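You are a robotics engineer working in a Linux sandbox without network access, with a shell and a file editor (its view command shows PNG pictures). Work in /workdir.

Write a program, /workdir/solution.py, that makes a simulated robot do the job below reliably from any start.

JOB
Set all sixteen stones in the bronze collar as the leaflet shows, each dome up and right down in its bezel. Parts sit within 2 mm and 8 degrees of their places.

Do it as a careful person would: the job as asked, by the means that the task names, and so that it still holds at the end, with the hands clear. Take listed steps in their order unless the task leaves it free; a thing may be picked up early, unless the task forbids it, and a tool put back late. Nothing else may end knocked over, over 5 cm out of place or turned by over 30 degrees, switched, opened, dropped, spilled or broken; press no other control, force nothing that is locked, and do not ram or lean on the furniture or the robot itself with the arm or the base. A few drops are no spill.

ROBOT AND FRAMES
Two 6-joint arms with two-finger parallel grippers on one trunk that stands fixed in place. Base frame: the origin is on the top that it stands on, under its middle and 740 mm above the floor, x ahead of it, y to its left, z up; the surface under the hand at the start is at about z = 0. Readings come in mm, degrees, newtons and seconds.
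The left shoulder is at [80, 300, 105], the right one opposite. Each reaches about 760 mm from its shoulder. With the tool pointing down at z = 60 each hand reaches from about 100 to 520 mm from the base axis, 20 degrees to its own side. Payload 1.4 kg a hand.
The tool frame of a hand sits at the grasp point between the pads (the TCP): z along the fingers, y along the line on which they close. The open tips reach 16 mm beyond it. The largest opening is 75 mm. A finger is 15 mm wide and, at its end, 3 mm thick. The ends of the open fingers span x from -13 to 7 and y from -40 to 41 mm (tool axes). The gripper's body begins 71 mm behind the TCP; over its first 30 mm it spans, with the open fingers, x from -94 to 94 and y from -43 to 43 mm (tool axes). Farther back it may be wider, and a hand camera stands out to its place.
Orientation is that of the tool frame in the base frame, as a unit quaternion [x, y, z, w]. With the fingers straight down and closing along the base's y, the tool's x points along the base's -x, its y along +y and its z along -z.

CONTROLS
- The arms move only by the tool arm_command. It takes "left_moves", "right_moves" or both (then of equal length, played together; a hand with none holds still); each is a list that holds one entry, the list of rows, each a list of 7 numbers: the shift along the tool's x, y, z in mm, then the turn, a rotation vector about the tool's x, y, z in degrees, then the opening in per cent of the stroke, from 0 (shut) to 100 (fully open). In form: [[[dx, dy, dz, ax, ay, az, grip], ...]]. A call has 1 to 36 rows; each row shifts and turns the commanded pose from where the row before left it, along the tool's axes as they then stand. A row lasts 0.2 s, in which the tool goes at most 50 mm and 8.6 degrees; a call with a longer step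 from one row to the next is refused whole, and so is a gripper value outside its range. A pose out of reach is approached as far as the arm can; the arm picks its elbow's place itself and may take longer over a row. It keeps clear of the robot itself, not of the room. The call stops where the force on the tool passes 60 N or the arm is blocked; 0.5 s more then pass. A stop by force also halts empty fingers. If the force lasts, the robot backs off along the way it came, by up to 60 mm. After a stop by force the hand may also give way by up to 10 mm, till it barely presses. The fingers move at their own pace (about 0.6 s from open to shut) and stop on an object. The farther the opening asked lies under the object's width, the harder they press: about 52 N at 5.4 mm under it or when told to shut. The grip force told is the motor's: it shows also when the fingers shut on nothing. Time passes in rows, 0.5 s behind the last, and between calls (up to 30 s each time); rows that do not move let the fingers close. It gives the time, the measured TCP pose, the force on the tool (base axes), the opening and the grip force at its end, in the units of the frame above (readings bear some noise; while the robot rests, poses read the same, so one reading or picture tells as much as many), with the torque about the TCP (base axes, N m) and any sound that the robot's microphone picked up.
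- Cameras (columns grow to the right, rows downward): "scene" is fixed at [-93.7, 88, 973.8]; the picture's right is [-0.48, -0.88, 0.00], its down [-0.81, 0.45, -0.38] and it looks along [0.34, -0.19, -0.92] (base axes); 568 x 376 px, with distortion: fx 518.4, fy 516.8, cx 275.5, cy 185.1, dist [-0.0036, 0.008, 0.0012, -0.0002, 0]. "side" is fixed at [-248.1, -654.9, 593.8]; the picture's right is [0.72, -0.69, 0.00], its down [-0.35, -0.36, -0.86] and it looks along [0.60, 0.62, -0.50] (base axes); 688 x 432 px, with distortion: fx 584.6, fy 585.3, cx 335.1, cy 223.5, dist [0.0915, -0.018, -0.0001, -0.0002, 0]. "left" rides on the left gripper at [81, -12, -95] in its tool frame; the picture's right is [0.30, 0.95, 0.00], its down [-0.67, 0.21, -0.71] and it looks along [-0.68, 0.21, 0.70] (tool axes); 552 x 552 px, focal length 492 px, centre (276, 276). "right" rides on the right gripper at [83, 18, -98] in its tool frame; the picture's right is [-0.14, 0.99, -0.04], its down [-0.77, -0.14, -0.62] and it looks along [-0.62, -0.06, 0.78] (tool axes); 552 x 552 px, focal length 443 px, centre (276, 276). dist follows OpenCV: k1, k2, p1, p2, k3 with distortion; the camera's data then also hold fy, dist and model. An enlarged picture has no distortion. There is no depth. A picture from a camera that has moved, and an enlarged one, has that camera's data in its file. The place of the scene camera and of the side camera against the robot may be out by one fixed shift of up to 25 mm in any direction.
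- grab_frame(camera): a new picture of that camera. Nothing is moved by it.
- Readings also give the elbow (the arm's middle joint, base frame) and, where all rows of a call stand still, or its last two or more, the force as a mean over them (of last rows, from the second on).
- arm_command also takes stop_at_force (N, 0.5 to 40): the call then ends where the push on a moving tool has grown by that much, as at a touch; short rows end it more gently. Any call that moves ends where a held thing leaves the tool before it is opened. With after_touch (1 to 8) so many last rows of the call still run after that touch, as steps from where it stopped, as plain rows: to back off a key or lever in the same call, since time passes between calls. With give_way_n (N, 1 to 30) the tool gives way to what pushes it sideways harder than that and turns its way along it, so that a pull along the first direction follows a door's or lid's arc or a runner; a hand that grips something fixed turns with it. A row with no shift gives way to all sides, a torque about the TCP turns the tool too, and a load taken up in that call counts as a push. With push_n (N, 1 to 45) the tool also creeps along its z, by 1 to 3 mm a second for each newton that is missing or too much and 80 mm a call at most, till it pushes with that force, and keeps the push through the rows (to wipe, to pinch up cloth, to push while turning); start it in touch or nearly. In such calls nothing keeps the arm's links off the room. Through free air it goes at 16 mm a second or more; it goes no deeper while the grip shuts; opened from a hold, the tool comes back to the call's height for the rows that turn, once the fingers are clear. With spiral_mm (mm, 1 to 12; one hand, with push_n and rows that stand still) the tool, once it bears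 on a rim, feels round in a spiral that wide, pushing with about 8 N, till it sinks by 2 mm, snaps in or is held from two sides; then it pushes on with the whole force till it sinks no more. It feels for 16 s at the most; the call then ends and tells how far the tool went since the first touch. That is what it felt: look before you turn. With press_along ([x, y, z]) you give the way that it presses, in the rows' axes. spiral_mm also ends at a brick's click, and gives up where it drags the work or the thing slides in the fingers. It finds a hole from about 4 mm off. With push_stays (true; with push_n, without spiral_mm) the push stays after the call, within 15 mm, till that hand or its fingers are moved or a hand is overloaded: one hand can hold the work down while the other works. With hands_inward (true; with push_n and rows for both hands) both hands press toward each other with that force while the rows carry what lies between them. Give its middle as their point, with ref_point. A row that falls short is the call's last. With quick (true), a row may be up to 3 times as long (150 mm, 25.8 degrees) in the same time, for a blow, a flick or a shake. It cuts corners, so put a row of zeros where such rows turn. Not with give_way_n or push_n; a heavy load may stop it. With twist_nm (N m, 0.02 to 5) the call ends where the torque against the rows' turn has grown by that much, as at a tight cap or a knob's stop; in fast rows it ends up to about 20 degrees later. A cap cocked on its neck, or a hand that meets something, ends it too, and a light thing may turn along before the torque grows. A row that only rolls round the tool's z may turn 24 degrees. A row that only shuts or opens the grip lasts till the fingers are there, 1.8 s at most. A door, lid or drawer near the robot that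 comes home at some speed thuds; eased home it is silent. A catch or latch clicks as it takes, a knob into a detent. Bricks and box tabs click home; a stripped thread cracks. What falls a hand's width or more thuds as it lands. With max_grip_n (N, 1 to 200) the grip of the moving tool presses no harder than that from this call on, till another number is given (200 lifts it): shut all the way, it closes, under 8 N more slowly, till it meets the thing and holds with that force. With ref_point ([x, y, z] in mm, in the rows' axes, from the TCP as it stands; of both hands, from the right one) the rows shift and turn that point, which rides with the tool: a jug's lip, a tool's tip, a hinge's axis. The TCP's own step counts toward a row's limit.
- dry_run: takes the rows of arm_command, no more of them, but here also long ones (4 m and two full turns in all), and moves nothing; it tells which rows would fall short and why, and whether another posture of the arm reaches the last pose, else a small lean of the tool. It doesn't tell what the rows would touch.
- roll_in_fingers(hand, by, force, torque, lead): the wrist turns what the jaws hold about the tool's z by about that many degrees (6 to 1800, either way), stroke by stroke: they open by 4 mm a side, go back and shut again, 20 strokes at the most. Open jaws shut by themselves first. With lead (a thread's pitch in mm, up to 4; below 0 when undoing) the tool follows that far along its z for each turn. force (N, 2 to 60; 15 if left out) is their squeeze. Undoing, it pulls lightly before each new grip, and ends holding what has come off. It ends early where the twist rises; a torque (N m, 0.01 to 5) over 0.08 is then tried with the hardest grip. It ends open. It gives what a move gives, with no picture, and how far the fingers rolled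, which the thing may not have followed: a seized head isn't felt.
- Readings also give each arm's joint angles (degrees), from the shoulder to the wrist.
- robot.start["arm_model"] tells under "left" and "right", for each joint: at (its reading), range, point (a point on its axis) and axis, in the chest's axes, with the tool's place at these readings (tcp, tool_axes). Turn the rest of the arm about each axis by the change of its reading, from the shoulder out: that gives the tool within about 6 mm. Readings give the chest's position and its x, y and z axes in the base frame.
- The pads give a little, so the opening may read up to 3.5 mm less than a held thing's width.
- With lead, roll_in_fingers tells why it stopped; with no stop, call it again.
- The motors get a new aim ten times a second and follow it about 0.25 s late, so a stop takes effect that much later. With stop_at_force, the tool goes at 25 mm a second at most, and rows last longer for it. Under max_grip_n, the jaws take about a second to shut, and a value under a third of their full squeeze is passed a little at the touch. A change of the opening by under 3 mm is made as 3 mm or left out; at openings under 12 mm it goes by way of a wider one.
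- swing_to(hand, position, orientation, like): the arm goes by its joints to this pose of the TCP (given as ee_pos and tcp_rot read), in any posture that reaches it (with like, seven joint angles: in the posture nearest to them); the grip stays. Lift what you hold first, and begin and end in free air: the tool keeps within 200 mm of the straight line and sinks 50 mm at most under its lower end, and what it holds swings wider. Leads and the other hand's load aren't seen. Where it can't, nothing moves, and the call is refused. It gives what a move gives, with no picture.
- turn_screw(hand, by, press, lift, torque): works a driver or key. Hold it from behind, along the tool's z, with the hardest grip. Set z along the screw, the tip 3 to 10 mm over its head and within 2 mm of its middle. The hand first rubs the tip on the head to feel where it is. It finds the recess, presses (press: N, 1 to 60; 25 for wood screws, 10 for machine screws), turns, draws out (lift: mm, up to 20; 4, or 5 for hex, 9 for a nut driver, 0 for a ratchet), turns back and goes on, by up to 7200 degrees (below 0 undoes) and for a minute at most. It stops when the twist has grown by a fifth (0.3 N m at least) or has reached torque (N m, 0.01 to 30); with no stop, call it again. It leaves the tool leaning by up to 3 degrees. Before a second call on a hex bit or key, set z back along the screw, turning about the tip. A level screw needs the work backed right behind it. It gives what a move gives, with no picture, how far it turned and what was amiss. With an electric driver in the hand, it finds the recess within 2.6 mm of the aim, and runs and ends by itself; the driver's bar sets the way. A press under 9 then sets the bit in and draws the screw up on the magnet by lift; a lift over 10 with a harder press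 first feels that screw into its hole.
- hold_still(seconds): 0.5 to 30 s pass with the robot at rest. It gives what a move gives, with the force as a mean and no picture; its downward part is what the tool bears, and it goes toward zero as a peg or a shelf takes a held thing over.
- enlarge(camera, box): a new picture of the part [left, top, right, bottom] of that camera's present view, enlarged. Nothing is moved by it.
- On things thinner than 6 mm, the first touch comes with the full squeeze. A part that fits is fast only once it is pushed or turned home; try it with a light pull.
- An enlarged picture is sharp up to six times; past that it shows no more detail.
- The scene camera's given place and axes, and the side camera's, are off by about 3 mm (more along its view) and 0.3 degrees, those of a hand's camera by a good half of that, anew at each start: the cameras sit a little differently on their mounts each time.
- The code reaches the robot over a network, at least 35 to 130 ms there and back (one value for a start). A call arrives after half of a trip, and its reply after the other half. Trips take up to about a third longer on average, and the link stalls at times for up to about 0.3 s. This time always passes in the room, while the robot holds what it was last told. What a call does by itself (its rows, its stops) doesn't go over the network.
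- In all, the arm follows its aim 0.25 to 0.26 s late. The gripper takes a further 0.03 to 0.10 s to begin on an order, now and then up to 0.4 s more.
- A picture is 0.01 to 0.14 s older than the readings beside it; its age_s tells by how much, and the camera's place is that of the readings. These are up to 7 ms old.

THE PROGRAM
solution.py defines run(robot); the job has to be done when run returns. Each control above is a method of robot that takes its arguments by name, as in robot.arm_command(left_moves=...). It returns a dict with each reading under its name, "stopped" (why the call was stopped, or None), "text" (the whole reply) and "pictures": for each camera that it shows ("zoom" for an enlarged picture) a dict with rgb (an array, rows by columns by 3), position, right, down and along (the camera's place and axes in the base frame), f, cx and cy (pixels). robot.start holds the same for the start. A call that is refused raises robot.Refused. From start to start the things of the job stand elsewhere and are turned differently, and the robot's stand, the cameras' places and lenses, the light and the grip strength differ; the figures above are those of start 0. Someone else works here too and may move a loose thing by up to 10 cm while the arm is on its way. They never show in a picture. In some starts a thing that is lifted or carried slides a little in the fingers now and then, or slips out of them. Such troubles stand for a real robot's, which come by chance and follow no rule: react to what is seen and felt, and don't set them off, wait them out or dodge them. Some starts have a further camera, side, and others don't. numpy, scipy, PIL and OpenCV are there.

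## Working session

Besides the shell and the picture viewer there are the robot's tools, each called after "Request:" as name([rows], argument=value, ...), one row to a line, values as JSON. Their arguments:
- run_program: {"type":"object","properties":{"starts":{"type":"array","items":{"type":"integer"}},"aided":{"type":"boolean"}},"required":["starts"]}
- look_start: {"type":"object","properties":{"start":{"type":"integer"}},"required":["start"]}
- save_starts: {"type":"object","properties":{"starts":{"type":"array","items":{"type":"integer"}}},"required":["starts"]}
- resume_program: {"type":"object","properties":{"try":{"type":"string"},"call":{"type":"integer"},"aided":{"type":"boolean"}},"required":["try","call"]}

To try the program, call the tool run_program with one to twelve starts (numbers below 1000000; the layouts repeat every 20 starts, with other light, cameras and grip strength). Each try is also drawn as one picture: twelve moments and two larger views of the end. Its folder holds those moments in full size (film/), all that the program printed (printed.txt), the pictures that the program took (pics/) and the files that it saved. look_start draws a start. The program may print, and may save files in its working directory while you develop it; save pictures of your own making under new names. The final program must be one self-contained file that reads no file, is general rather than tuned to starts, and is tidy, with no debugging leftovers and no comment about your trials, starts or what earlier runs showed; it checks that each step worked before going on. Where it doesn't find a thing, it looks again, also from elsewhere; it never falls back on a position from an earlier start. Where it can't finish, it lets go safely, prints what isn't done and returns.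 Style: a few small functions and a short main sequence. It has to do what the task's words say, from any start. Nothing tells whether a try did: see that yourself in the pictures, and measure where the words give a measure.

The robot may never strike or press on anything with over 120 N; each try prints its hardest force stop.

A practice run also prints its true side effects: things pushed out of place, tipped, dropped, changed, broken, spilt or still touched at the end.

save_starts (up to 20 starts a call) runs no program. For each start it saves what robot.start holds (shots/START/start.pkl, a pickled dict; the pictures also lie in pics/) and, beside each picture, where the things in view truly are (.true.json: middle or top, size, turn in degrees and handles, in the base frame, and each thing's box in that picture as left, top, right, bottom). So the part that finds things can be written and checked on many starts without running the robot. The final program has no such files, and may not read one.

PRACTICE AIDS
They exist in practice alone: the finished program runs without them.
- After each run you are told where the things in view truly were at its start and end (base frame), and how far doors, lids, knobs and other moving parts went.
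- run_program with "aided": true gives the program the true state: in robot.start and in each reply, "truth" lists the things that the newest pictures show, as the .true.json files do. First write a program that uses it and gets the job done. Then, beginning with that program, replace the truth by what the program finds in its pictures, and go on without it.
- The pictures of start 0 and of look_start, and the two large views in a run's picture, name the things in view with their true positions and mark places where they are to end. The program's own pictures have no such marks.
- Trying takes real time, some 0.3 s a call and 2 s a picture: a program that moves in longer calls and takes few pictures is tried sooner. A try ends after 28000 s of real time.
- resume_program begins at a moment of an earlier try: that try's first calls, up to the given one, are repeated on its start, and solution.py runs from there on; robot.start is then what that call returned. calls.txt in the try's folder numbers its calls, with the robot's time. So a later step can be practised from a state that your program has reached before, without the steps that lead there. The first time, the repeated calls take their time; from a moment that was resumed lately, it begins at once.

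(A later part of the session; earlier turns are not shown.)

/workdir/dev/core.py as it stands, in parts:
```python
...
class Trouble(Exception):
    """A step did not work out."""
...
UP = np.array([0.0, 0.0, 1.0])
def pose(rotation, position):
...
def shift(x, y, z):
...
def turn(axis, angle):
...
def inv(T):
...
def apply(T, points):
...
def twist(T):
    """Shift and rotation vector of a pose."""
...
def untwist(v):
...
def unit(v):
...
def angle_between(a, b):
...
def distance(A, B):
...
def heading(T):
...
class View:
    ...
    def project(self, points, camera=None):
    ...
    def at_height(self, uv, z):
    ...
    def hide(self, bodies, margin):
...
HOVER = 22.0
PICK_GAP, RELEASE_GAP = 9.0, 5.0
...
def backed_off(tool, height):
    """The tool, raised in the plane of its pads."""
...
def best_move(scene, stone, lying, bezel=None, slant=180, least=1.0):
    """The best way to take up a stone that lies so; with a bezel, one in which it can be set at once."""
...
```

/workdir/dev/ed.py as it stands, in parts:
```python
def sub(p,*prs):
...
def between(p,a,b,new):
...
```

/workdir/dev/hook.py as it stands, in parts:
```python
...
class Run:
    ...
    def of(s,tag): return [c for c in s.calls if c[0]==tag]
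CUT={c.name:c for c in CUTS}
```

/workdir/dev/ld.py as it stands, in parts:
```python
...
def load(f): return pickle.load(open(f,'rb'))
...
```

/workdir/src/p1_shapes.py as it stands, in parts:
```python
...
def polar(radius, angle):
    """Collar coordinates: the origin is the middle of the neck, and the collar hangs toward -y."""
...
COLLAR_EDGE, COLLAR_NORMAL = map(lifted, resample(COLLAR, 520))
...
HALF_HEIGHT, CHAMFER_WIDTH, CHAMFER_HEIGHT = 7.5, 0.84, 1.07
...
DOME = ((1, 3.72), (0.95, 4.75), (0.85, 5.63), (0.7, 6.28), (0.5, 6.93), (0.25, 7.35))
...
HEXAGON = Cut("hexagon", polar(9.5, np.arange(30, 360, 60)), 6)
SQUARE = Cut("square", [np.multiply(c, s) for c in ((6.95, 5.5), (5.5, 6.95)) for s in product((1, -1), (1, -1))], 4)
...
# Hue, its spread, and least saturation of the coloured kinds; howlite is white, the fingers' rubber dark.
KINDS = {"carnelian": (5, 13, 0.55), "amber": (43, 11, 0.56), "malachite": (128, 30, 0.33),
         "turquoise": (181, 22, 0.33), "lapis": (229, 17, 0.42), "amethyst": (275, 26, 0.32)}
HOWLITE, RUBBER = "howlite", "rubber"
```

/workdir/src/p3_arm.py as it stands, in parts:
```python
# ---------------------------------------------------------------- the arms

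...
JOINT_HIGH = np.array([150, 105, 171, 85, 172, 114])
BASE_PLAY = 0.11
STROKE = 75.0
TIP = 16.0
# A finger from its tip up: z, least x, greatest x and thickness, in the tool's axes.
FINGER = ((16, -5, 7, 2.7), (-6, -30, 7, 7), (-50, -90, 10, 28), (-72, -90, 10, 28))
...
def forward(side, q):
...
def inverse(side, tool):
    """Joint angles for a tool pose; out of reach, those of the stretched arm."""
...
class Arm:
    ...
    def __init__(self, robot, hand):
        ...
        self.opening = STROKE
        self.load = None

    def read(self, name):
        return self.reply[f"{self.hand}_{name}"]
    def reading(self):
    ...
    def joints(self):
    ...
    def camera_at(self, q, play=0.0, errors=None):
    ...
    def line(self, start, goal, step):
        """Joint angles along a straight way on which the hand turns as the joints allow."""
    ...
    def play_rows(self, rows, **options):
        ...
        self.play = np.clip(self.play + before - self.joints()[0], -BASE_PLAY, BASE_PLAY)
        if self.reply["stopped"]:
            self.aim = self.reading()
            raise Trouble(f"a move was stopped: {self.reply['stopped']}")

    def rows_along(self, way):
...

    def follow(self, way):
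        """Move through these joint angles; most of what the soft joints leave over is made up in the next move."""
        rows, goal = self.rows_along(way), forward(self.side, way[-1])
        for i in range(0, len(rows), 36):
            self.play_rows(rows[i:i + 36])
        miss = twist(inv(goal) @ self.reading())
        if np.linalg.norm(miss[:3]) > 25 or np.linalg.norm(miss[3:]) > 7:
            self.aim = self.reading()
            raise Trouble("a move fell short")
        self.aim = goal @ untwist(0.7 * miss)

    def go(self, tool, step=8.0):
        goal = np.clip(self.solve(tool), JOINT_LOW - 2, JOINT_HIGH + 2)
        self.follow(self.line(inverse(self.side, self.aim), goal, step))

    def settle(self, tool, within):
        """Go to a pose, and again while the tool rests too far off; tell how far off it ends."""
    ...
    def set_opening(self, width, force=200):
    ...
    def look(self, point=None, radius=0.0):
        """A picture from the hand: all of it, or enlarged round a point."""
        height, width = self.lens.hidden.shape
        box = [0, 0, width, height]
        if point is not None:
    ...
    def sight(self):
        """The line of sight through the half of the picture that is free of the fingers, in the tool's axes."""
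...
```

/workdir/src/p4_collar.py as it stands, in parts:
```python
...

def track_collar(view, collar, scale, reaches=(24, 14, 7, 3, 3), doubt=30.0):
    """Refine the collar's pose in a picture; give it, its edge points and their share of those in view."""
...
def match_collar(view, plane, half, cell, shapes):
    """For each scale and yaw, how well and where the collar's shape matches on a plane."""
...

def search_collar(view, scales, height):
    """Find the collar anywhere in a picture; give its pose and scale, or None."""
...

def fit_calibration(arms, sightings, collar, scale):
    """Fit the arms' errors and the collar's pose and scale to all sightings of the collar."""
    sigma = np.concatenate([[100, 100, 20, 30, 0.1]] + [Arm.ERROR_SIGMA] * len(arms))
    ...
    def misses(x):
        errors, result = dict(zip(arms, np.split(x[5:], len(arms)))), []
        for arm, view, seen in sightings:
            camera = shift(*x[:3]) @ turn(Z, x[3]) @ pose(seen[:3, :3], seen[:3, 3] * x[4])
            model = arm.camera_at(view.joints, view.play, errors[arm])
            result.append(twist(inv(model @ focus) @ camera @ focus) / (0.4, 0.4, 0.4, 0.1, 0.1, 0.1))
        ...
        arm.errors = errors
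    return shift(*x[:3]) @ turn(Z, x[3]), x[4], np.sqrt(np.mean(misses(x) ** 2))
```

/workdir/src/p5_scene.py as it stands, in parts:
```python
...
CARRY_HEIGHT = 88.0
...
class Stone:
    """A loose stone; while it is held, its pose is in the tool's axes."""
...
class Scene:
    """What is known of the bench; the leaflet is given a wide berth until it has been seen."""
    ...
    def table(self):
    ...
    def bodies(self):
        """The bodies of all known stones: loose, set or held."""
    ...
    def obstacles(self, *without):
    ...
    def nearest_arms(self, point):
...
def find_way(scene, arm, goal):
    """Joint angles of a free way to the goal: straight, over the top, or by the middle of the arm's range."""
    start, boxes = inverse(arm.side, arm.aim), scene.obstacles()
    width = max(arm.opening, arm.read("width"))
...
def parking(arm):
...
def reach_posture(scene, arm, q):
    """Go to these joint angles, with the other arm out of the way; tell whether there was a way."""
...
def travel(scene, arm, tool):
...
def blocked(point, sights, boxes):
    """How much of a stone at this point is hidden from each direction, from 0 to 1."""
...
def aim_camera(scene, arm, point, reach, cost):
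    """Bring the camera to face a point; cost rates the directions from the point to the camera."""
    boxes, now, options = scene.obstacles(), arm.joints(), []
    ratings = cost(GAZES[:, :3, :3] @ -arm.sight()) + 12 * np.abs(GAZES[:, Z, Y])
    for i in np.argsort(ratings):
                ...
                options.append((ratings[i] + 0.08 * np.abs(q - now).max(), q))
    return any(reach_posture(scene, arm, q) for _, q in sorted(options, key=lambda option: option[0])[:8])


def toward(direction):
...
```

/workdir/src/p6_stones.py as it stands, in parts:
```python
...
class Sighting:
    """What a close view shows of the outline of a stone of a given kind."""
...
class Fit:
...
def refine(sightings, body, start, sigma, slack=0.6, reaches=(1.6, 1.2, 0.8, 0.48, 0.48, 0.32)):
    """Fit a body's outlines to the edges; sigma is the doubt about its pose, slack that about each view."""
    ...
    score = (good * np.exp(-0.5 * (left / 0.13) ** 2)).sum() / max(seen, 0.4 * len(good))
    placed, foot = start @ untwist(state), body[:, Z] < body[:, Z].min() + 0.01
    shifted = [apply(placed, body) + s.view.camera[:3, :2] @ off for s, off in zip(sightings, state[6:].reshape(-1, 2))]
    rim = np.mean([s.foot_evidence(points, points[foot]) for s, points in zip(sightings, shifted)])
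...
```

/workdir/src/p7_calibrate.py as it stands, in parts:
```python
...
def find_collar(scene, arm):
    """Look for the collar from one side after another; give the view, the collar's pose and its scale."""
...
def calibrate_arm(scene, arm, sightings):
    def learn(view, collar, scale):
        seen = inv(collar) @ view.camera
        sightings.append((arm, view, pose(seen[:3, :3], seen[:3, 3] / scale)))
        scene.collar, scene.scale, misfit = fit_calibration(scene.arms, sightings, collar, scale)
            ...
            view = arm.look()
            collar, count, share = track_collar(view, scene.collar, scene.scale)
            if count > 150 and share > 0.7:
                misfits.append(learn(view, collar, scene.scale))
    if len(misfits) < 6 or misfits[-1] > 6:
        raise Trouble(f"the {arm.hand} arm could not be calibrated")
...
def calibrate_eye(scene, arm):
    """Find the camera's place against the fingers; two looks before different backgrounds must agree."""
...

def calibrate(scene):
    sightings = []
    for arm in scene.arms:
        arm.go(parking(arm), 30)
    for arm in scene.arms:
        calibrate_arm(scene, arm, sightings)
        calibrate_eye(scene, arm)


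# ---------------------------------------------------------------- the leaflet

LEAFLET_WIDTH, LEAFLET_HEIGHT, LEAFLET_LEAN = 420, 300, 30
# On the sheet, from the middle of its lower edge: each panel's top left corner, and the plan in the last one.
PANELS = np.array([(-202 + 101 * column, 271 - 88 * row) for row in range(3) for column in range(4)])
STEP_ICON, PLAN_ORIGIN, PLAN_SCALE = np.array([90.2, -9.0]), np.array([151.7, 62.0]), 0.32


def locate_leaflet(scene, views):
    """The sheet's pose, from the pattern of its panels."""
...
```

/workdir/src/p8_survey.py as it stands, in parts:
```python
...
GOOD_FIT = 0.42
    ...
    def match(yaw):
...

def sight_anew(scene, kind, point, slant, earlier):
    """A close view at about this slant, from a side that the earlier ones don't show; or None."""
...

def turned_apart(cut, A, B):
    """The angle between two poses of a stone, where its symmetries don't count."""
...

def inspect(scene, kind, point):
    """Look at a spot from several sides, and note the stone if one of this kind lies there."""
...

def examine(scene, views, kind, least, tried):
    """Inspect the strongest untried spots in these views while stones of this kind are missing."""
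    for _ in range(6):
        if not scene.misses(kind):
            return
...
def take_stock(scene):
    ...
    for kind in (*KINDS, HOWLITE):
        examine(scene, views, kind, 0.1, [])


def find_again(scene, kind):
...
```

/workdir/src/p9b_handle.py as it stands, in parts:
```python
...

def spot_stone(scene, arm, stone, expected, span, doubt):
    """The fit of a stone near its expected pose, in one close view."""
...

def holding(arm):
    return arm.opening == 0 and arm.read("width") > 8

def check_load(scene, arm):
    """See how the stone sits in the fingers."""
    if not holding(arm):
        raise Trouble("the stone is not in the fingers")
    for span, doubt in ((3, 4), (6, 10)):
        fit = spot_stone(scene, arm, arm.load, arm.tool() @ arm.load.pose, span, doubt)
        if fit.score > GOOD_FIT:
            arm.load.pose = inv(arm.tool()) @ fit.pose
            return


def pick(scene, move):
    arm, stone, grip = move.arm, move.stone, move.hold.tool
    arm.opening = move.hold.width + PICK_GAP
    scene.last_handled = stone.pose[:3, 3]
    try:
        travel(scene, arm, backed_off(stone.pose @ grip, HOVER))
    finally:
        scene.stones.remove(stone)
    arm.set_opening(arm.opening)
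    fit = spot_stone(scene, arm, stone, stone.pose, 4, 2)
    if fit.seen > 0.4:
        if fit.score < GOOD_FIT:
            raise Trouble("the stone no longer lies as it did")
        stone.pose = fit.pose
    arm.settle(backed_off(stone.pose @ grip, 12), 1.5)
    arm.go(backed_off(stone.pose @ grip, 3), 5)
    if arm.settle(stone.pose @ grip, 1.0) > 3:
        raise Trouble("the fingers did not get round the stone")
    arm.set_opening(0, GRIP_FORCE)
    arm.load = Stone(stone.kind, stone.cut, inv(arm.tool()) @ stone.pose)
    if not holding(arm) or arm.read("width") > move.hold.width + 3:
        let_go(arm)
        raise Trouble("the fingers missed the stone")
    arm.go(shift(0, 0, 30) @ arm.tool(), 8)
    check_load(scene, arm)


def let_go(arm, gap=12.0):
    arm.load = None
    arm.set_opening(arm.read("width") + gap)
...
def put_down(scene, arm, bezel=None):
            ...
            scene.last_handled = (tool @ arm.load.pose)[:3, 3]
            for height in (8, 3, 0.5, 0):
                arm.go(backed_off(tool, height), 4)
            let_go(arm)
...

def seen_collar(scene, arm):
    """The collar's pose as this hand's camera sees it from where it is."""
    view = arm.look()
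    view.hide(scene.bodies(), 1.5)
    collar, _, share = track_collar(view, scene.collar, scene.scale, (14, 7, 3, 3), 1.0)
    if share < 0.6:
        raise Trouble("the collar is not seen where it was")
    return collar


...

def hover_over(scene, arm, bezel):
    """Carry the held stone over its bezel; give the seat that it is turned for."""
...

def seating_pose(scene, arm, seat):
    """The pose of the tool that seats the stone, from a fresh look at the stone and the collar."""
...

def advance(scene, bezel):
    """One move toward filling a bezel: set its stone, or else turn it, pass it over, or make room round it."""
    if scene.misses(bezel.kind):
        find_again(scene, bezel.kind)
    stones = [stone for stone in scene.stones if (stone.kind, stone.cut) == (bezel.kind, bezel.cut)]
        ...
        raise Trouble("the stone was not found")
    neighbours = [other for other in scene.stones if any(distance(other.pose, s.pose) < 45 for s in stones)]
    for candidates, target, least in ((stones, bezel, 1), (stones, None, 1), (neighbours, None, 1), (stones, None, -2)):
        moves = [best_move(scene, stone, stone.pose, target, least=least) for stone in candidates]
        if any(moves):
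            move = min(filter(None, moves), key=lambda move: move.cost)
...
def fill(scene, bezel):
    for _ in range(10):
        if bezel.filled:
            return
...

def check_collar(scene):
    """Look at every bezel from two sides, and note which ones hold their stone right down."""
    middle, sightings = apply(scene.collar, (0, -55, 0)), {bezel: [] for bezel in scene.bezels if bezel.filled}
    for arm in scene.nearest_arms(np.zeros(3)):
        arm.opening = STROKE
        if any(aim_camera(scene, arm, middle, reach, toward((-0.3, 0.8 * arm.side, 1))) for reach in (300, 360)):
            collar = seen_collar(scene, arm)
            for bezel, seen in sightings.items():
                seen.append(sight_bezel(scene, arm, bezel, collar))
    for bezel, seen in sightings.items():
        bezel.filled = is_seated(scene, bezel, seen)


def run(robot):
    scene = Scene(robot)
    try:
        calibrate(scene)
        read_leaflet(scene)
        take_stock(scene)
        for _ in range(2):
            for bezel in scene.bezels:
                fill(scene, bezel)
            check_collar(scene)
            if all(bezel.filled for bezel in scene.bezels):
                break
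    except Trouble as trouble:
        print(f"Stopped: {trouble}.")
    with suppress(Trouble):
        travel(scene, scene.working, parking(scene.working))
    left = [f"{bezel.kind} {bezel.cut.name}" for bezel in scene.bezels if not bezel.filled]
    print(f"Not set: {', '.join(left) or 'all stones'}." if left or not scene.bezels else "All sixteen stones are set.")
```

```bash
cd /workdir && python - <<'E'
import sys;sys.path.insert(0,'dev')
from ed import *
sub('p1_shapes.py',('"carnelian": (5, 13, 0.55)','"carnelian": (4, 17, 0.55)'),('"amethyst": (275, 26','"amethyst": (273, 25'),('"amber": (43, 11','"amber": (42, 12'))
sub('p3_arm.py',('BASE_PLAY = 0.11\n','BASE_PLAY = 0.11\nFRICTION_LAG = np.array([0.14, 0.18, 0.23, 0.18, 0.14, 0.17])\nFORCE_LIMIT = 32\n'),
('        self.load = None\n','        self.load = None\n        self.rested = True\n'),
('''        if self.reply["stopped"]:
''','''        self.rested = False
        if self.reply["stopped"]:
'''),
('self.line(inverse(self.side, self.aim), goal, step)','self.line(self.joints(), goal, step)'),
('''        height, width = self.lens.hidden.shape
''','''        if not self.rested:
            self.reply, self.rested = self.robot.hold_still(seconds=0.5), True
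        height, width = self.lens.hidden.shape
'''))
between('p3_arm.py','    def follow','    def go','''    def follow(self, way):
        """Move through these joint angles; half of what the soft joints leave over is made up in the next move."""
        lead = FRICTION_LAG * np.tanh(10 * (way[-1] - [self.joints(), *way][-5:][0]))
        rows, force = self.rows_along(np.array([*way, way[-1]]) + lead), np.linalg.norm(self.read("contact_force"))
        for i in range(0, len(rows), 36):
            self.play_rows(rows[i:i + 36])
        miss = twist(inv(forward(self.side, way[-1])) @ self.reading())
        self.aim = forward(self.side, way[-1] + lead) @ untwist(0.5 * miss)
        if np.linalg.norm(miss[:3]) > 25 or np.linalg.norm(miss[3:]) > 7:
            raise Trouble("a move fell short")
        if np.linalg.norm(self.read("contact_force")) > max(FORCE_LIMIT, force):
            raise Trouble("the hand met something")

''')
sub('p5_scene.py',('inverse(arm.side, arm.aim), scene','arm.joints(), scene'))
between('p4_collar.py','def search_collar','def fit_calibration','''def best_track(view, matches):
    """Of these rough matches, the one that tracks best: pose, edge points, their share, and scale."""
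    fits = [(*track_collar(view, guess, scale, (30, 20, 12, 6, 3, 3)), scale) for _, scale, guess in matches]
    return max(fits, key=lambda fit: fit[1])


def search_collar(view, scales, height):
    """Find the collar anywhere in a picture; give its pose and scale, or None."""
    matches = match_collar(view, shift(300, 0, height), 460, 4, product(scales, range(0, 360, 7)))
    collar, count, share, scale = best_track(view, sorted(matches, key=lambda match: -match[0])[:8])
    if count < 0.6 * len(COLLAR_EDGE) or share < 0.75 or angle_between(collar[:3, Z], UP) > 12:
        return None
    return collar, scale


''')
sub('p4_collar.py',('reaches=(24, 14, 7, 3, 3), doubt','reaches, doubt'),
('for arm, view, seen in sightings','for arm, joints, play, seen in sightings'),('arm.camera_at(view.joints, view.play, errors[arm])','arm.camera_at(joints, play, errors[arm])'),
('''to all sightings of the collar."""''','''to all sightings; give these two, and the misfit."""'''),
('''    return shift(*x[:3]) @ turn(Z, x[3]), x[4], np.sqrt(np.mean(misses(x) ** 2))''','''    misfit = max(np.sqrt(np.mean(misses(x) ** 2)), *(np.linalg.norm(arm.errors[:2]) / 5 for arm in arms))
    return shift(*x[:3]) @ turn(Z, x[3]), x[4], misfit'''))
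sub('p7_calibrate.py',('sightings.append((arm, view, pose','sightings.append((arm, view.joints, view.play, pose'),
('''            collar, count, share = track_collar(view, scene.collar, scene.scale)
''','''            matches = match_collar(view, scene.collar, 250, 4, product([scene.scale], (-5, 0, 5)))
            collar, count, share, _ = best_track(view, [(0, scene.scale, scene.collar), *matches])
'''),('len(misfits) < 6 or misfits[-1] > 6','len(misfits) < 8 or misfits[-1] > 2.5'))
between('p7_calibrate.py','def calibrate(scene)','# ------------------------------------------','''def calibrate(scene):
    sightings, scene.collar = [], None
    for arm in scene.arms:
        arm.errors = np.zeros_like(arm.errors)
    for arm in scene.arms:
        calibrate_arm(scene, arm, sightings)
        calibrate_eye(scene, arm)


def relocate_collar(scene):
    """See whether the block still stands where it did."""
    view, collar, _ = find_collar(scene, scene.working)
    level = shift(*view.at_height(view.project(collar[:3, 3]), scene.collar[Z, 3])) @ turn(Z, heading(collar))
    if distance(level, scene.collar) > 2.5 or abs(heading(inv(level) @ scene.collar)) > 1:
        scene.collar = level


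''')
sub('p6_stones.py',('''    placed, foot = start @ untwist(state), body[:, Z] < body[:, Z].min() + 0.01
''','''    placed, foot = start @ untwist(state), slice(len(body) // (len(DOME) + 2))
'''))
between('p9b_handle.py','def spot_stone','def holding','''def spot_stone(scene, arm, stone, expected, guesses, sigma):
    """A stone's fit in one close view; the guesses at how it has moved, and sigma, are in the tool's axes."""
    sighting = sight(scene, arm, stone.kind, expected[:3, 3])
    tool = sighting.view.tool
    expected = tool @ stone.pose if stone is arm.load else expected
    pivot = pose(tool[:3, :3], apply(expected, (0, stone.cut.waist * scene.scale, 0)))
    local = inv(pivot) @ expected
    body = apply(local, scene.body(stone.cut))
    fits = [refine([sighting], body, pivot @ guess, sigma, 0.01) for guess in [np.eye(4), *guesses]]
    best = max(fits, key=lambda fit: fit.score + 0.12 * (fit is fits[0]) - 0.01 * distance(fit.pose, pivot))
    return Fit(inv(tool) @ best.pose @ local, best.score, best.seen)


''')
between('p9b_handle.py','def check_load','def let_go','''def check_load(scene, arm):
    """See how the stone sits between the pads, along which it may have slid or turned."""
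    if not holding(arm):
        raise Trouble("the stone is not in the fingers")
    across = unit(np.cross((arm.load.pose - arm.eye)[:3, 3], (0, 1, 0)))
    guesses = [shift(*slide * across) @ turn(Y, pitch) for slide in (-4, -2, 0, 2, 4) for pitch in (-12, 0, 12)]
    spin = 0.7 if arm.load.cut in (SQUARE, HEXAGON) else 3
    fit = spot_stone(scene, arm, arm.load, arm.tool() @ arm.load.pose, guesses, (0.6, 0.2, 0.6, 0.5, 1.2, spin))
    if fit.score > GOOD_FIT:
        arm.load.pose = fit.pose


def pick(scene, move):
    arm, stone, grip = move.arm, move.stone, move.hold.tool
    arm.opening = move.hold.width + PICK_GAP
    scene.last_handled = stone.pose[:3, 3]
    try:
        travel(scene, arm, backed_off(stone.pose @ grip, HOVER))
    finally:
        scene.stones.remove(stone)
    guesses = [shift(*step, 0) for step in polar(2.8, np.arange(0, 360, 60))]
    fit = spot_stone(scene, arm, stone, stone.pose, guesses, (1.2, 1.2, 0.4, 1, 1, 2))
    if fit.seen > 0.4:
        if fit.score < GOOD_FIT - 0.07:
            raise Trouble("the stone no longer lies as it did")
        stone.pose = arm.tool() @ fit.pose
    arm.settle(backed_off(stone.pose @ grip, 12), 1.5)
    arm.go(backed_off(stone.pose @ grip, 3), 5)
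    if arm.settle(backed_off(stone.pose @ grip, 0.4), 1.0) > 3:
        raise Trouble("the fingers did not get round the stone")
    offset = (inv(arm.tool()) @ stone.pose - inv(grip))[:3, 3] * (1, 0, 1)
    arm.set_opening(0, GRIP_FORCE)
    if not holding(arm) or arm.read("width") > move.hold.width + 3:
        let_go(arm)
        raise Trouble("the fingers missed the stone")
    arm.load = Stone(stone.kind, stone.cut, shift(*offset) @ inv(grip))
    arm.go(shift(0, 0, 30) @ arm.tool(), 8)
    check_load(scene, arm)


''')
sub('p9b_handle.py',('''            for height in (8, 3, 0.5, 0):
''','''            if arm.settle(backed_off(tool, 8), 2.5) > 4:
                raise Trouble("something lies where the stone was to go")
            for height in (2, 0):
'''))
between('p9b_handle.py','def seen_collar','def hover_over','''def seen_collar(scene, arm):
    """The collar's pose as this hand's camera sees it from here; the known pose itself if it isn't seen."""
    view = arm.look()
    view.hide(scene.bodies(), 1.5)
    collar, _, share = track_collar(view, scene.collar, scene.scale, (14, 7, 3, 3), 1.0)
    return collar if share > 0.55 else scene.collar


''')
between('p9b_handle.py','def seating_pose','def advance','''def seating_pose(scene, arm, collar, seat):
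    """The pose of the tool that seats the stone, after a fresh look at how it is held."""
    check_load(scene, arm)
    return pose((scene.collar @ seat)[:3, :3], (collar @ seat)[:3, 3]) @ inv(arm.load.pose)


def lower_into(scene, arm, seat, goal):
    """Lower the stone until it is felt to go in, a little further aside at each try."""
    for attempt, aside in enumerate(((0, 0), (0, 0), (1.5, 0), (-1.5, 0), (0, 1.2), (0, -1.2))):
        arm.go(shift(0, 0, 11) @ goal, 5)
        if arm.settle(shift(0, 0, 8) @ goal, 1.5) > 4:
            break
        goal = seating_pose(scene, arm, seen_collar(scene, arm), seat)
        x, y = goal[:2, :2] @ aside
        arm.settle(shift(x, y, 6) @ goal, 0.8)
        for height in (3, 0, -1.5):
            arm.go(shift(x, y, height) @ goal, 2)
        if arm.tool()[Z, 3] - goal[Z, 3] < 2.4 + 0.2 * attempt:
            return
    raise Trouble("the stone does not go into its bezel")


def set_stone(scene, arm, bezel):
    seat = hover_over(scene, arm, bezel)
    collar = seen_collar(scene, arm)
    if collar is scene.collar:
        relocate_collar(scene)
        seat = hover_over(scene, arm, bezel)
        collar = seen_collar(scene, arm)
    lower_into(scene, arm, seat, seating_pose(scene, arm, collar, seat))
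    scene.last_handled = (collar @ seat)[:3, 3]
    let_go(arm, RELEASE_GAP)
    arm.set_opening(45)
    bezel.filled = True
    if not looks_seated(scene, arm, bezel, seen_collar(scene, arm)):
        examine_bezel(scene, bezel)


def looks_seated(scene, arm, bezel, collar):
    """Whether what shows of the stone above the rim is that of a stone which sits right down."""
    seat, body = collar @ bezel.seat, scene.body(bezel.cut)
    sighting, rim = sight(scene, arm, bezel.kind, seat[:3, 3]), (-99, -99, -HALF_HEIGHT * scene.scale / 2)
    down, *raised = (refine([sighting], np.maximum(body + rise * UP, rim), seat, (0.5, 0.5, 0.5, 3, 3, 3), 0.3)
                     for rise in (0, 2.5, 4.5))
    return (down.score > max(0.35, *(fit.score for fit in raised)) and distance(down.pose, seat) < SEAT_PLAY
            and turned_apart(bezel.cut, down.pose, seat) < SEAT_TURN)


def examine_bezel(scene, bezel):
    """Settle a doubt about a set stone from three sides; a stone that isn't seated counts as loose again."""
    point, eyes, verdicts = (scene.collar @ bezel.seat)[:3, 3], [], []
    while len(eyes) < 3 and (arm := face_anew(scene, point, 45, eyes)):
        verdicts.append(looks_seated(scene, arm, bezel, seen_collar(scene, arm)))
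    bezel.filled = sum(verdicts) >= 2
    if not bezel.filled:
        inspect(scene, bezel.kind, point)


def recover(scene):
    """After a mishap: get the hand clear, see whether the block has moved, and lay down what is still held."""
    arm = scene.working
    if arm.load and not holding(arm):
        scene.last_handled, arm.load = (arm.tool() @ arm.load.pose)[:3, 3], None
    with suppress(Trouble):
        arm.settle(backed_off(arm.tool(), max(5, scene.table() + CARRY_HEIGHT - arm.tool()[Z, 3])), 3)
    with suppress(Trouble):
        relocate_collar(scene)
    if arm.load:
        with suppress(Trouble):
            put_down(scene, arm)


''')
sub('p9b_handle.py',('''    neighbours = [other for other in scene.stones if any(distance(other.pose, s.pose) < 45 for s in stones)]
    for candidates, target, least in ((stones, bezel, 1), (stones, None, 1), (neighbours, None, 1), (stones, None, -2)):
        moves = [best_move(scene, stone, stone.pose, target, least=least) for stone in candidates]
''','''    first = [stone for stone in scene.stones if distance(stone.pose, scene.collar @ bezel.seat) < 30] or stones
    neighbours = [other for other in scene.stones if any(distance(other.pose, s.pose) < 45 for s in first)]
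    fitting = [stone for stone in first if stone in stones]
    for candidates, target, least in ((fitting, bezel, 1), (first, None, 1), (neighbours, None, 1), (first, None, -2)):
        moves = [best_move(scene, stone, stone.pose, target, least=least) for stone in candidates]
'''),
('''    if scene.misses(bezel.kind):
        find_again''','''    if scene.working.load:
        raise Trouble("the hand is not free")
    if scene.misses(bezel.kind):
        find_again'''))
between('p9b_handle.py','def check_collar',None,'''def check_collar(scene):
    """Look at all set stones from the left and from the right, and closely at those that leave a doubt."""
    relocate_collar(scene)
    middle, filled, sure = apply(scene.collar, (0, -55, 0)), [b for b in scene.bezels if b.filled], Counter()
    for arm in scene.nearest_arms(np.zeros(3)):
        if any(aim_camera(scene, arm, middle, reach, toward((-0.3, 0.8 * arm.side, 1))) for reach in (340, 280)):
            collar = seen_collar(scene, arm)
            sure.update(bezel for bezel in filled if looks_seated(scene, arm, bezel, collar))
    for bezel in filled:
        if sure[bezel] < 2:
            examine_bezel(scene, bezel)


def set_all(scene):
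    for bezel in scene.bezels:
        fill(scene, bezel)
    check_collar(scene)
    if not all(bezel.filled for bezel in scene.bezels):
        raise Trouble("not all stones are seated")


def withdraw(scene):
    if scene.working.load:
        recover(scene)
    travel(scene, scene.working, parking(scene.working))


def insist(step, scene):
    """Try a step up to three times; tell whether it worked."""
    for _ in range(3):
        try:
            step(scene)
            return True
        except Trouble as trouble:
            print(f"{step.__name__}: {trouble}")
    return False


def make_room(scene):
    for arm in scene.arms[::-1]:
        scene.working = arm
        arm.go(parking(arm), 30)


def run(robot):
    scene = Scene(robot)
    done = all(insist(step, scene) for step in (make_room, calibrate, read_leaflet, take_stock, set_all))
    insist(withdraw, scene)
    left = [f"{bezel.kind} {bezel.cut.name}" for bezel in scene.bezels if not bezel.filled]
    print("All sixteen stones are set." if done else f"Not done. Not set or not checked: {', '.join(left) or 'all'}.")
''')
between('p8_survey.py','def sight_anew','def turned_apart','''def face_anew(scene, point, slant, eyes):
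    """Face a point at about this slant, from another side than the earlier eyes; give the arm that does, or None."""
    def cost(sights):
        repeats = sum(np.maximum(0, 70 - angle_between(sights, eye - point)) for eye in eyes)
        return np.abs(angle_between(sights, UP) - slant) + 0.7 * repeats + 60 * blocked(point, sights, scene.obstacles())

    for arm, reach in product(scene.nearest_arms(point), (200, 270)):
        if aim_camera(scene, arm, point, reach, cost):
            eyes.append((arm.tool() @ arm.eye)[:3, 3])
            return arm
    return None


''')
between('p8_survey.py','def inspect','def examine','''def identify(scene, sightings, kind, point):
    """The likeliest cut and fit of a stone near a point, and its lead over any other reading."""
    fits = [(fit, cut) for cut in {bezel.cut for bezel in scene.bezels if bezel.kind == kind}
            for fit in fit_cut(scene, sightings, cut, point)]
    best, cut = max(fits, key=lambda pair: pair[0].score)
    rivals = [fit.score for fit, other in fits if other is not cut or turned_apart(cut, fit.pose, best.pose) > 20]
    return cut, best, best.score - max(rivals, default=0)


def inspect(scene, kind, point):
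    """Look at a spot from several sides, and note the stone if one of this kind lies there."""
    sightings, eyes, fit = [], [], None
    for slant in (15, 55, 55, 40, 40):
        if not (arm := face_anew(scene, point, slant, eyes)):
            break
        sightings.append(sight(scene, arm, kind, point, 32 if sightings else 38))
        if len(sightings) == 1:
            near = [place for _, place in spots(scene, sightings[0].view, kind) if math.dist(place[:2], point[:2]) < 22]
            point = min(near, key=lambda place: math.dist(place, point), default=point)
        if len(sightings) != 2:
            cut, fit, lead = identify(scene, sightings, kind, point)
            if fit.score < GOOD_FIT - 0.07 or len(sightings) > 2 and min(lead, fit.score - GOOD_FIT) > 0.08:
                break
    if fit and fit.score > GOOD_FIT and all(math.dist(body.mean(0), fit.pose[:3, 3]) > 9 for body in scene.bodies()):
        scene.stones.append(Stone(kind, cut, fit.pose))


''')
sub('p8_survey.py',('for _ in range(6):\n        if not scene.misses','for _ in range(10):\n        if not scene.misses'),
('''        examine(scene, views, kind, 0.1, [])
''','''        examine(scene, views, kind, 0.1, [])
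    relocate_collar(scene)
'''))
sub('p5_scene.py',('''    boxes, now, options = scene.obstacles(), arm.joints(), []
''','''    boxes, now, options = scene.obstacles(), arm.joints(), []
'''),
('''    return any(reach_posture(scene, arm, q) for _, q in sorted(options, key=lambda option: option[0])[:8])
''','''    reached = any(reach_posture(scene, arm, q) for _, q in sorted(options, key=lambda option: option[0])[:8])
    if reached and not arm.load and arm.opening < STROKE:
        arm.set_opening(STROKE)
    return reached
'''))
E
sh build.sh; cat > dev/t24.py <<'E'
from hook import *
r=Run('010_start9');sc=r.sc;out=[]
for c in r.of('seated'):
    k,cn,seat,vs,ok=c[3];cut=CUT[cn]
    for n,cam in vs:
        v=r.view(n);v.camera=cam;S=Sighting(v,k,seat[:3,3]);rim=(-99,-99,-3.75*sc.scale)
        F=[refine([S],np.maximum(sc.body(cut)+h*UP,rim),seat,(.5,.5,.5,3,3,3),.3) for h in(0,2.5,4.5)]
        out.append((n,F[0].score,F[0].score-max(f.score for f in F[1:]),distance(F[0].pose,seat),turned_apart(cut,F[0].pose,seat),F[0].seen))
o=np.array(out);print(np.percentile(o[:,1:],[0,5,50,95,100],axis=0));print(o[(o[:,1]<.42)|(o[:,2]<.05)|(o[:,3]>1.1)|(o[:,4]>4)])
for c in r.of('inspect'):
    k,p,ns,F,ok=c[3];v=r.view(ns[0]);p=r.V[ns[1]]['p']
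    print(k[:3],int(ok),'%.2f'%identify(sc,[Sighting(v,k,p)],k,p)[1].score,end=' | ')
E
python dev/t24.py
```

```text
[[ 0.13 -0.16  0.06  0.19  0.44]
 [ 0.37 -0.11  0.11  0.31  1.  ]
 [ 0.53  0.16  0.45  1.01  1.  ]
 [ 0.7   0.37  0.9   2.11  1.  ]
 [ 0.83  0.47  1.16  2.69  1.  ]]
[[ 568.      0.59    0.01    0.21    1.31    1.  ]
 [ 696.      0.51   -0.04    0.06    1.04    1.  ]
 [ 783.      0.52    0.03    0.22    0.67    1.  ]
 [ 815.      0.37    0.07    0.32    1.88    1.  ]
 [ 844.      0.63   -0.08    0.62    0.88    1.  ]
 [ 876.      0.5    -0.02    0.24    1.07    1.  ]
 [1038.      0.54   -0.16    0.37    1.04    1.  ]
 [1119.      0.4     0.06    0.19    0.35    1.  ]
 [1121.      0.37   -0.06    0.7     0.92    1.  ]
 [1122.      0.39   -0.12    0.73    0.38    1.  ]
 [1124.      0.46   -0.01    0.97    0.97    1.  ]
 [1126.      0.55   -0.12    0.86    2.15    0.44]
 [1127.      0.13   -0.15    0.55    2.47    1.  ]
 [1129.      0.43   -0.02    0.61    1.36    1.  ]
 [1130.      0.58    0.04    0.85    1.42    1.  ]
 [1131.      0.54   -0.04    1.16    1.1     1.  ]
 [1151.      0.35    0.13    0.81    0.44    1.  ]
 [1133.      0.24   -0.15    0.48    2.69    1.  ]
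 [1203.      0.52    0.04    0.26    0.67    1.  ]
 [1263.      0.64   -0.      0.44    1.02    1.  ]
 [1445.      0.58   -0.05    0.36    1.1     1.  ]
 [1750.      0.45   -0.05    0.16    1.33    1.  ]
 [1846.      0.39   -0.      0.3     0.19    1.  ]
 [1855.      0.59    0.      0.11    1.21    1.  ]
 [1875.      0.31    0.09    0.73    0.91    1.  ]]
car 1 0.64 | car 1 0.70 | amb 0 0.47 | amb 1 0.66 | amb 1 0.76 | mal 1 0.67 | mal 1 0.77 | mal 1 0.83 | mal 1 0.69 | tur 1 0.67 | tur 1 0.65 | lap 1 0.53 | lap 1 0.86 | lap 1 0.64 | ame 1 0.74 | ame 1 0.80 | how 0 0.42 | how 0 0.43 | how 0 0.48 | how 0 0.23 | how 0 0.47 | how 1 0.65 | amb 1 0.76 | lap 1 0.92 | lap 1 0.67 | lap 1 0.70 | mal 1 0.86 | mal 1 0.73 | lap 0 0.12 | lap 1 0.59 | tur 0 0.16 | tur 1 0.62 | tur 1 0.52 | mal 0 0.27 | mal 1 0.78 | ame 0 0.10 | ame 1 0.65 | car 0 0.23 | car 1 0.59 | car 0 0.63 | car 1 0.54 | car 0 0.67 | car 1 0.61 | car 0 0.19 | car 0 0.05 | car 0 0.10 | car 0 0.10 | car 0 0.19 | car 0 0.09 | car 0 0.10 | car 1 0.79 | car 0 0.18 | car 1 0.79 | car 1 0.79 | car 1 0.61 | car 1 0.64 | car 1 0.82 | car 1 0.65 | 
```

```bash
cd /workdir && ls && wc -l src/*.py && cat src/p0*.py src/p1*.py src/p2*.py
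```

```text
bak
build.sh
dev
out
pics
runs
shots
solution.py
src
start0
  150 src/p0_geometry.py
   55 src/p1_shapes.py
   62 src/p2_view.py
  200 src/p3_arm.py
  114 src/p4_collar.py
  193 src/p5_scene.py
  153 src/p6_stones.py
  177 src/p7_calibrate.py
  181 src/p8_survey.py
  136 src/p9a_plan.py
  264 src/p9b_handle.py
 1685 total
"""Set sixteen stones in the bronze collar as the leaflet shows.

Both arms are calibrated against the collar's outline, the leaflet is read, and each stone
is then found, stood dome up if need be, and lowered into its bezel under the hand's camera.
Lengths are in mm and angles in degrees; poses are 4 x 4 matrices.
"""
import math
from collections import Counter
from contextlib import suppress
from dataclasses import dataclass
from functools import cache, cached_property
from itertools import chain, cycle, islice, product

import cv2
import numpy as np
from scipy import ndimage
from scipy.spatial.transform import Rotation


class Trouble(Exception):
    """A step did not work out."""


# ---------------------------------------------------------------- geometry

X, Y, Z = 0, 1, 2
UP = np.array([0.0, 0.0, 1.0])


def pose(rotation, position):
    T = np.eye(4)
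    T[:3, :3], T[:3, 3] = rotation, position
    return T


def shift(x, y, z):
    return np.array([[1, 0, 0, x], [0, 1, 0, y], [0, 0, 1, z], [0, 0, 0, 1.0]])


def turn(axis, angle):
    T, i, j = np.eye(4), (axis + 1) % 3, (axis + 2) % 3
    T[i, i] = T[j, j] = math.cos(math.radians(angle))
    T[j, i] = math.sin(math.radians(angle))
    T[i, j] = -T[j, i]
    return T


def inv(T):
    return pose(T[:3, :3].T, -T[:3, :3].T @ T[:3, 3])


def apply(T, points):
    return np.asarray(points) @ T[:3, :3].T + T[:3, 3]


def twist(T):
    """Shift and rotation vector of a pose."""
    return np.concatenate([T[:3, 3], Rotation.from_matrix(T[:3, :3]).as_rotvec(degrees=True)])


def untwist(v):
    return pose(cv2.Rodrigues(np.radians(np.asarray(v[3:6], float)))[0], v[:3])


def unit(v):
    return v / (np.linalg.norm(v, axis=-1, keepdims=True) + 1e-12)


def angle_between(a, b):
    return np.degrees(np.arccos(np.clip(unit(a) @ unit(b), -1, 1)))


def tilt(T):
    return angle_between(T[:3, Z], UP)


def distance(A, B):
    return np.linalg.norm(A[:3, 3] - B[:3, 3])


def heading(T):
    return math.degrees(math.atan2(T[1, 0], T[0, 0]))


def lifted(points, z=0.0):
    """Points of a plane as points in space."""
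    points = np.asarray(points, float)
    return np.concatenate([points, np.full(points.shape[:-1] + (1,), z)], -1)


def hull(points):
    return cv2.convexHull(np.asarray(points, np.float32))[:, 0].astype(float)


def resample(polygon, count):
    """Evenly spaced points on an anticlockwise polygon, and their outward normals."""
    polygon = np.vstack([polygon, polygon[:1]])
    arc = np.concatenate([[0], np.cumsum(np.linalg.norm(np.diff(polygon[:, :2], axis=0), axis=1))])
    at = (np.arange(count) + np.array([[0.4], [0.5], [0.6]])) * arc[-1] / count
    before, points, after = np.stack([np.interp(at, arc, column) for column in polygon.T], -1)
    return points, unit((after - before)[:, [Y, X]]) * (1, -1)


def ramp(value, zero, one):
    return np.clip((value - zero) / (one - zero), 0, 1)


def grid(*axes):
    return np.array(list(product(*axes)), float)


def box(frame, low, high):
    """An obstacle: the transform into its own axes, and its half size."""
    low, high = np.asarray(low, float), np.asarray(high, float)
    return inv(frame @ shift(*(low + high) / 2)), (high - low) / 2


def bounds(frame, points):
    return box(frame, points.min(0), points.max(0))


def gaps(points, boxes):
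    """Distance of each point from the nearest box, negative inside."""
    frames, halves = (np.array(column) for column in zip(*boxes))
    over = np.abs(frames[:, :3, :3] @ points.T + frames[:, :3, 3:]) - halves[..., None]
    return (np.sqrt(np.square(np.maximum(over, 0)).sum(1)) + np.minimum(over.max(1), 0)).min(0)


def ranges(origin, rays, boxes):
    """How far each ray goes till it meets a box."""
    nearest = np.full(len(rays), 1e4)
    for frame, half in boxes:
        walls = (np.array([[-1], [1]]) * half - apply(frame, origin))[..., None] / (frame[:3, :3] @ rays.T + 1e-9)
        enters, leaves = walls.min(0).max(0), walls.max(0).min(0)
        nearest = np.where((0 < enters) & (enters < np.minimum(leaves, nearest)), enters, nearest)
    return nearest


def jacobian(function, x, step=1e-3):
    value = function(x)
    return value, np.stack([(function(x + step * e) - value) / step for e in np.eye(len(x))], -1)


def newton_step(residual, J, weight, offset, sigma):
    """Weighted Gauss-Newton step under a prior that lies at -offset, with spread sigma."""
    prior = 1 / np.square(sigma)
    return -np.linalg.solve(J.T @ (J * weight[:, None]) + np.diag(prior),
                            J.T @ (weight * residual) + prior * offset)


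# ---------------------------------------------------------------- the parts, at scale 1

def polar(radius, angle):
    """Collar coordinates: the origin is the middle of the neck, and the collar hangs toward -y."""
    return np.stack([radius * np.sin(np.radians(angle)), -radius * np.cos(np.radians(angle))], -1)


def collar_outline():
    outer, inner = np.linspace(-96.9, 96.9, 195), np.linspace(99.8, -99.8, 101)
    return np.vstack([polar(124.84 + 4.95 * np.abs(np.cos(np.pi * outer / 21)), outer), polar(51.12, inner)])


COLLAR = collar_outline()
COLLAR_EDGE, COLLAR_NORMAL = map(lifted, resample(COLLAR, 520))
PAD = np.array([(-137, -140), (137, -140), (137, 34), (-137, 34)])
RIM_HEIGHT = 4.8
HALF_HEIGHT, CHAMFER_WIDTH, CHAMFER_HEIGHT = 7.5, 0.84, 1.07
# Rings of a stone's dome: share of the outline, and height over the stone's middle.
DOME = ((1, 3.72), (0.95, 4.75), (0.85, 5.63), (0.7, 6.28), (0.5, 6.93), (0.25, 7.35))


class Cut:
    """A shape of stone about its middle, with the dome toward +z; it looks the same in so many turns."""

    def __init__(self, name, outline, turns):
        self.name, self.outline, self.turns = name, hull(outline), turns
        self.waist = self.outline[self.outline[:, X] > self.outline[:, X].max() - 0.01, Y].mean()
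        sides = unit(np.roll(self.outline, -1, 0) - self.outline)[:, ::-1] * (1, -1)
        mitres = sides + np.roll(sides, 1, 0)
        foot = self.outline - CHAMFER_WIDTH * mitres / (mitres * sides).sum(1, keepdims=True)
        self.body = np.vstack([lifted(foot, -HALF_HEIGHT), lifted(self.outline, CHAMFER_HEIGHT - HALF_HEIGHT)]
                              + [lifted(self.outline * share, z) for share, z in DOME])


def drop_outline(width, length):
    return np.vstack([(0, length / 2), CIRCLE * width - (0, (length - width) / 2)])


CIRCLE = polar(0.5, np.arange(0, 360, 10))
HEXAGON = Cut("hexagon", polar(9.5, np.arange(30, 360, 60)), 6)
SQUARE = Cut("square", [np.multiply(c, s) for c in ((6.95, 5.5), (5.5, 6.95)) for s in product((1, -1), (1, -1))], 4)
ROUND = Cut("cabochon", CIRCLE * 14.85, 36)
OVAL = Cut("oval", CIRCLE * (15.9, 23.9), 2)
DROP = Cut("drop", drop_outline(17.9, 25.9), 1)
LARGE_DROP = Cut("large drop", drop_outline(22.9, 31.35), 1)

# The leaflet's steps, from the middle of each row outward: cut, radius and angle of the bezels.
STEPS = ((HEXAGON, 67, 0), (SQUARE, 67, 27), (SQUARE, 67, 54), (ROUND, 67, 81), (LARGE_DROP, 105, 0),
         (DROP, 105, 21), (DROP, 105, 42), (OVAL, 105, 63), (OVAL, 105, 84))
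# Hue, its spread, and least saturation of the coloured kinds; howlite is white, the fingers' rubber dark.
KINDS = {"carnelian": (4, 17, 0.55), "amber": (42, 12, 0.56), "malachite": (128, 30, 0.33),
         "turquoise": (181, 22, 0.33), "lapis": (229, 17, 0.42), "amethyst": (273, 25, 0.32)}
HOWLITE, RUBBER = "howlite", "rubber"


# ---------------------------------------------------------------- pictures

def camera_pose(picture):
    axes = np.column_stack([picture["right"], picture["down"], picture["along"]])
    return pose(Rotation.from_matrix(axes).as_matrix(), picture["position"])


def sample(image, uv, outside=0):
    uv = (uv - 0.5).astype(np.float32)
    return cv2.remap(image, uv[..., 0], uv[..., 1], cv2.INTER_LINEAR, borderValue=outside)


class View:
    """A white-balanced picture, its camera's pose, and a mask of what is hidden in it."""

    def __init__(self, picture, camera, white):
        self.rgb = (picture["rgb"] / white).astype(np.float32)
        self.f, self.centre = picture["f"], np.array([picture["cx"], picture["cy"]])
        self.camera = camera
        self.hidden = np.zeros(self.rgb.shape[:2], np.uint8)

    def project(self, points, camera=None):
        camera = self.camera if camera is None else camera
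        local = (np.asarray(points) - camera[:3, 3]) @ camera[:3, :3]
        return local[..., :2] / np.maximum(local[..., 2:], 1) * self.f + self.centre

    def ray(self, uv):
        return unit(lifted((np.asarray(uv) - self.centre) / self.f, 1) @ self.camera[:3, :3].T)

    def at_height(self, uv, z):
        ray = self.ray(uv)
        return self.camera[:3, 3] + ray * (z - self.camera[Z, 3]) / np.minimum(ray[..., 2:], -1e-3)

    def px_per_mm(self, point):
        return self.f / max(1.0, (point - self.camera[:3, 3]) @ self.camera[:3, Z])

    def cover(self, points, margin=0):
        """Mask of a convex body, grown by a margin in pixels."""
        corners = np.clip(hull(self.project(points)), -2e4, 2e4).astype(np.int32)
        mask = cv2.fillConvexPoly(np.zeros_like(self.hidden), corners, 1)
        return cv2.polylines(mask, [corners], True, 1, 1 + 2 * int(margin))

    def hide(self, bodies, margin):
        for body in bodies:
            self.hidden |= self.cover(body, margin * self.px_per_mm(body[0]))

    def hide_boxes(self, boxes, within=5e3, above=-1e3):
        """Hide those parts of the boxes that lie within a range of the camera and above a height."""
        rows, columns = self.hidden.shape
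        rays = self.ray(grid(np.arange(0.5, 92) * rows / 92, np.arange(0.5, 92) * columns / 92)[:, ::-1])
        reach = ranges(self.camera[:3, 3], rays, boxes)
        mask = (reach < within) & (self.camera[Z, 3] + reach * rays[:, Z] > above)
        self.hidden |= cv2.resize(cv2.dilate(mask.reshape(92, 92).astype(np.uint8), None), (columns, rows))

    def shows(self, uv):
        return sample(self.hidden, uv, outside=1) == 0

    def flatten(self, image, plane, xs, ys):
        """The image as it lies on a plane; rows run along ys and columns along xs."""
        return sample(image, self.project(apply(plane, lifted(np.dstack(np.meshgrid(xs, ys))))))
```

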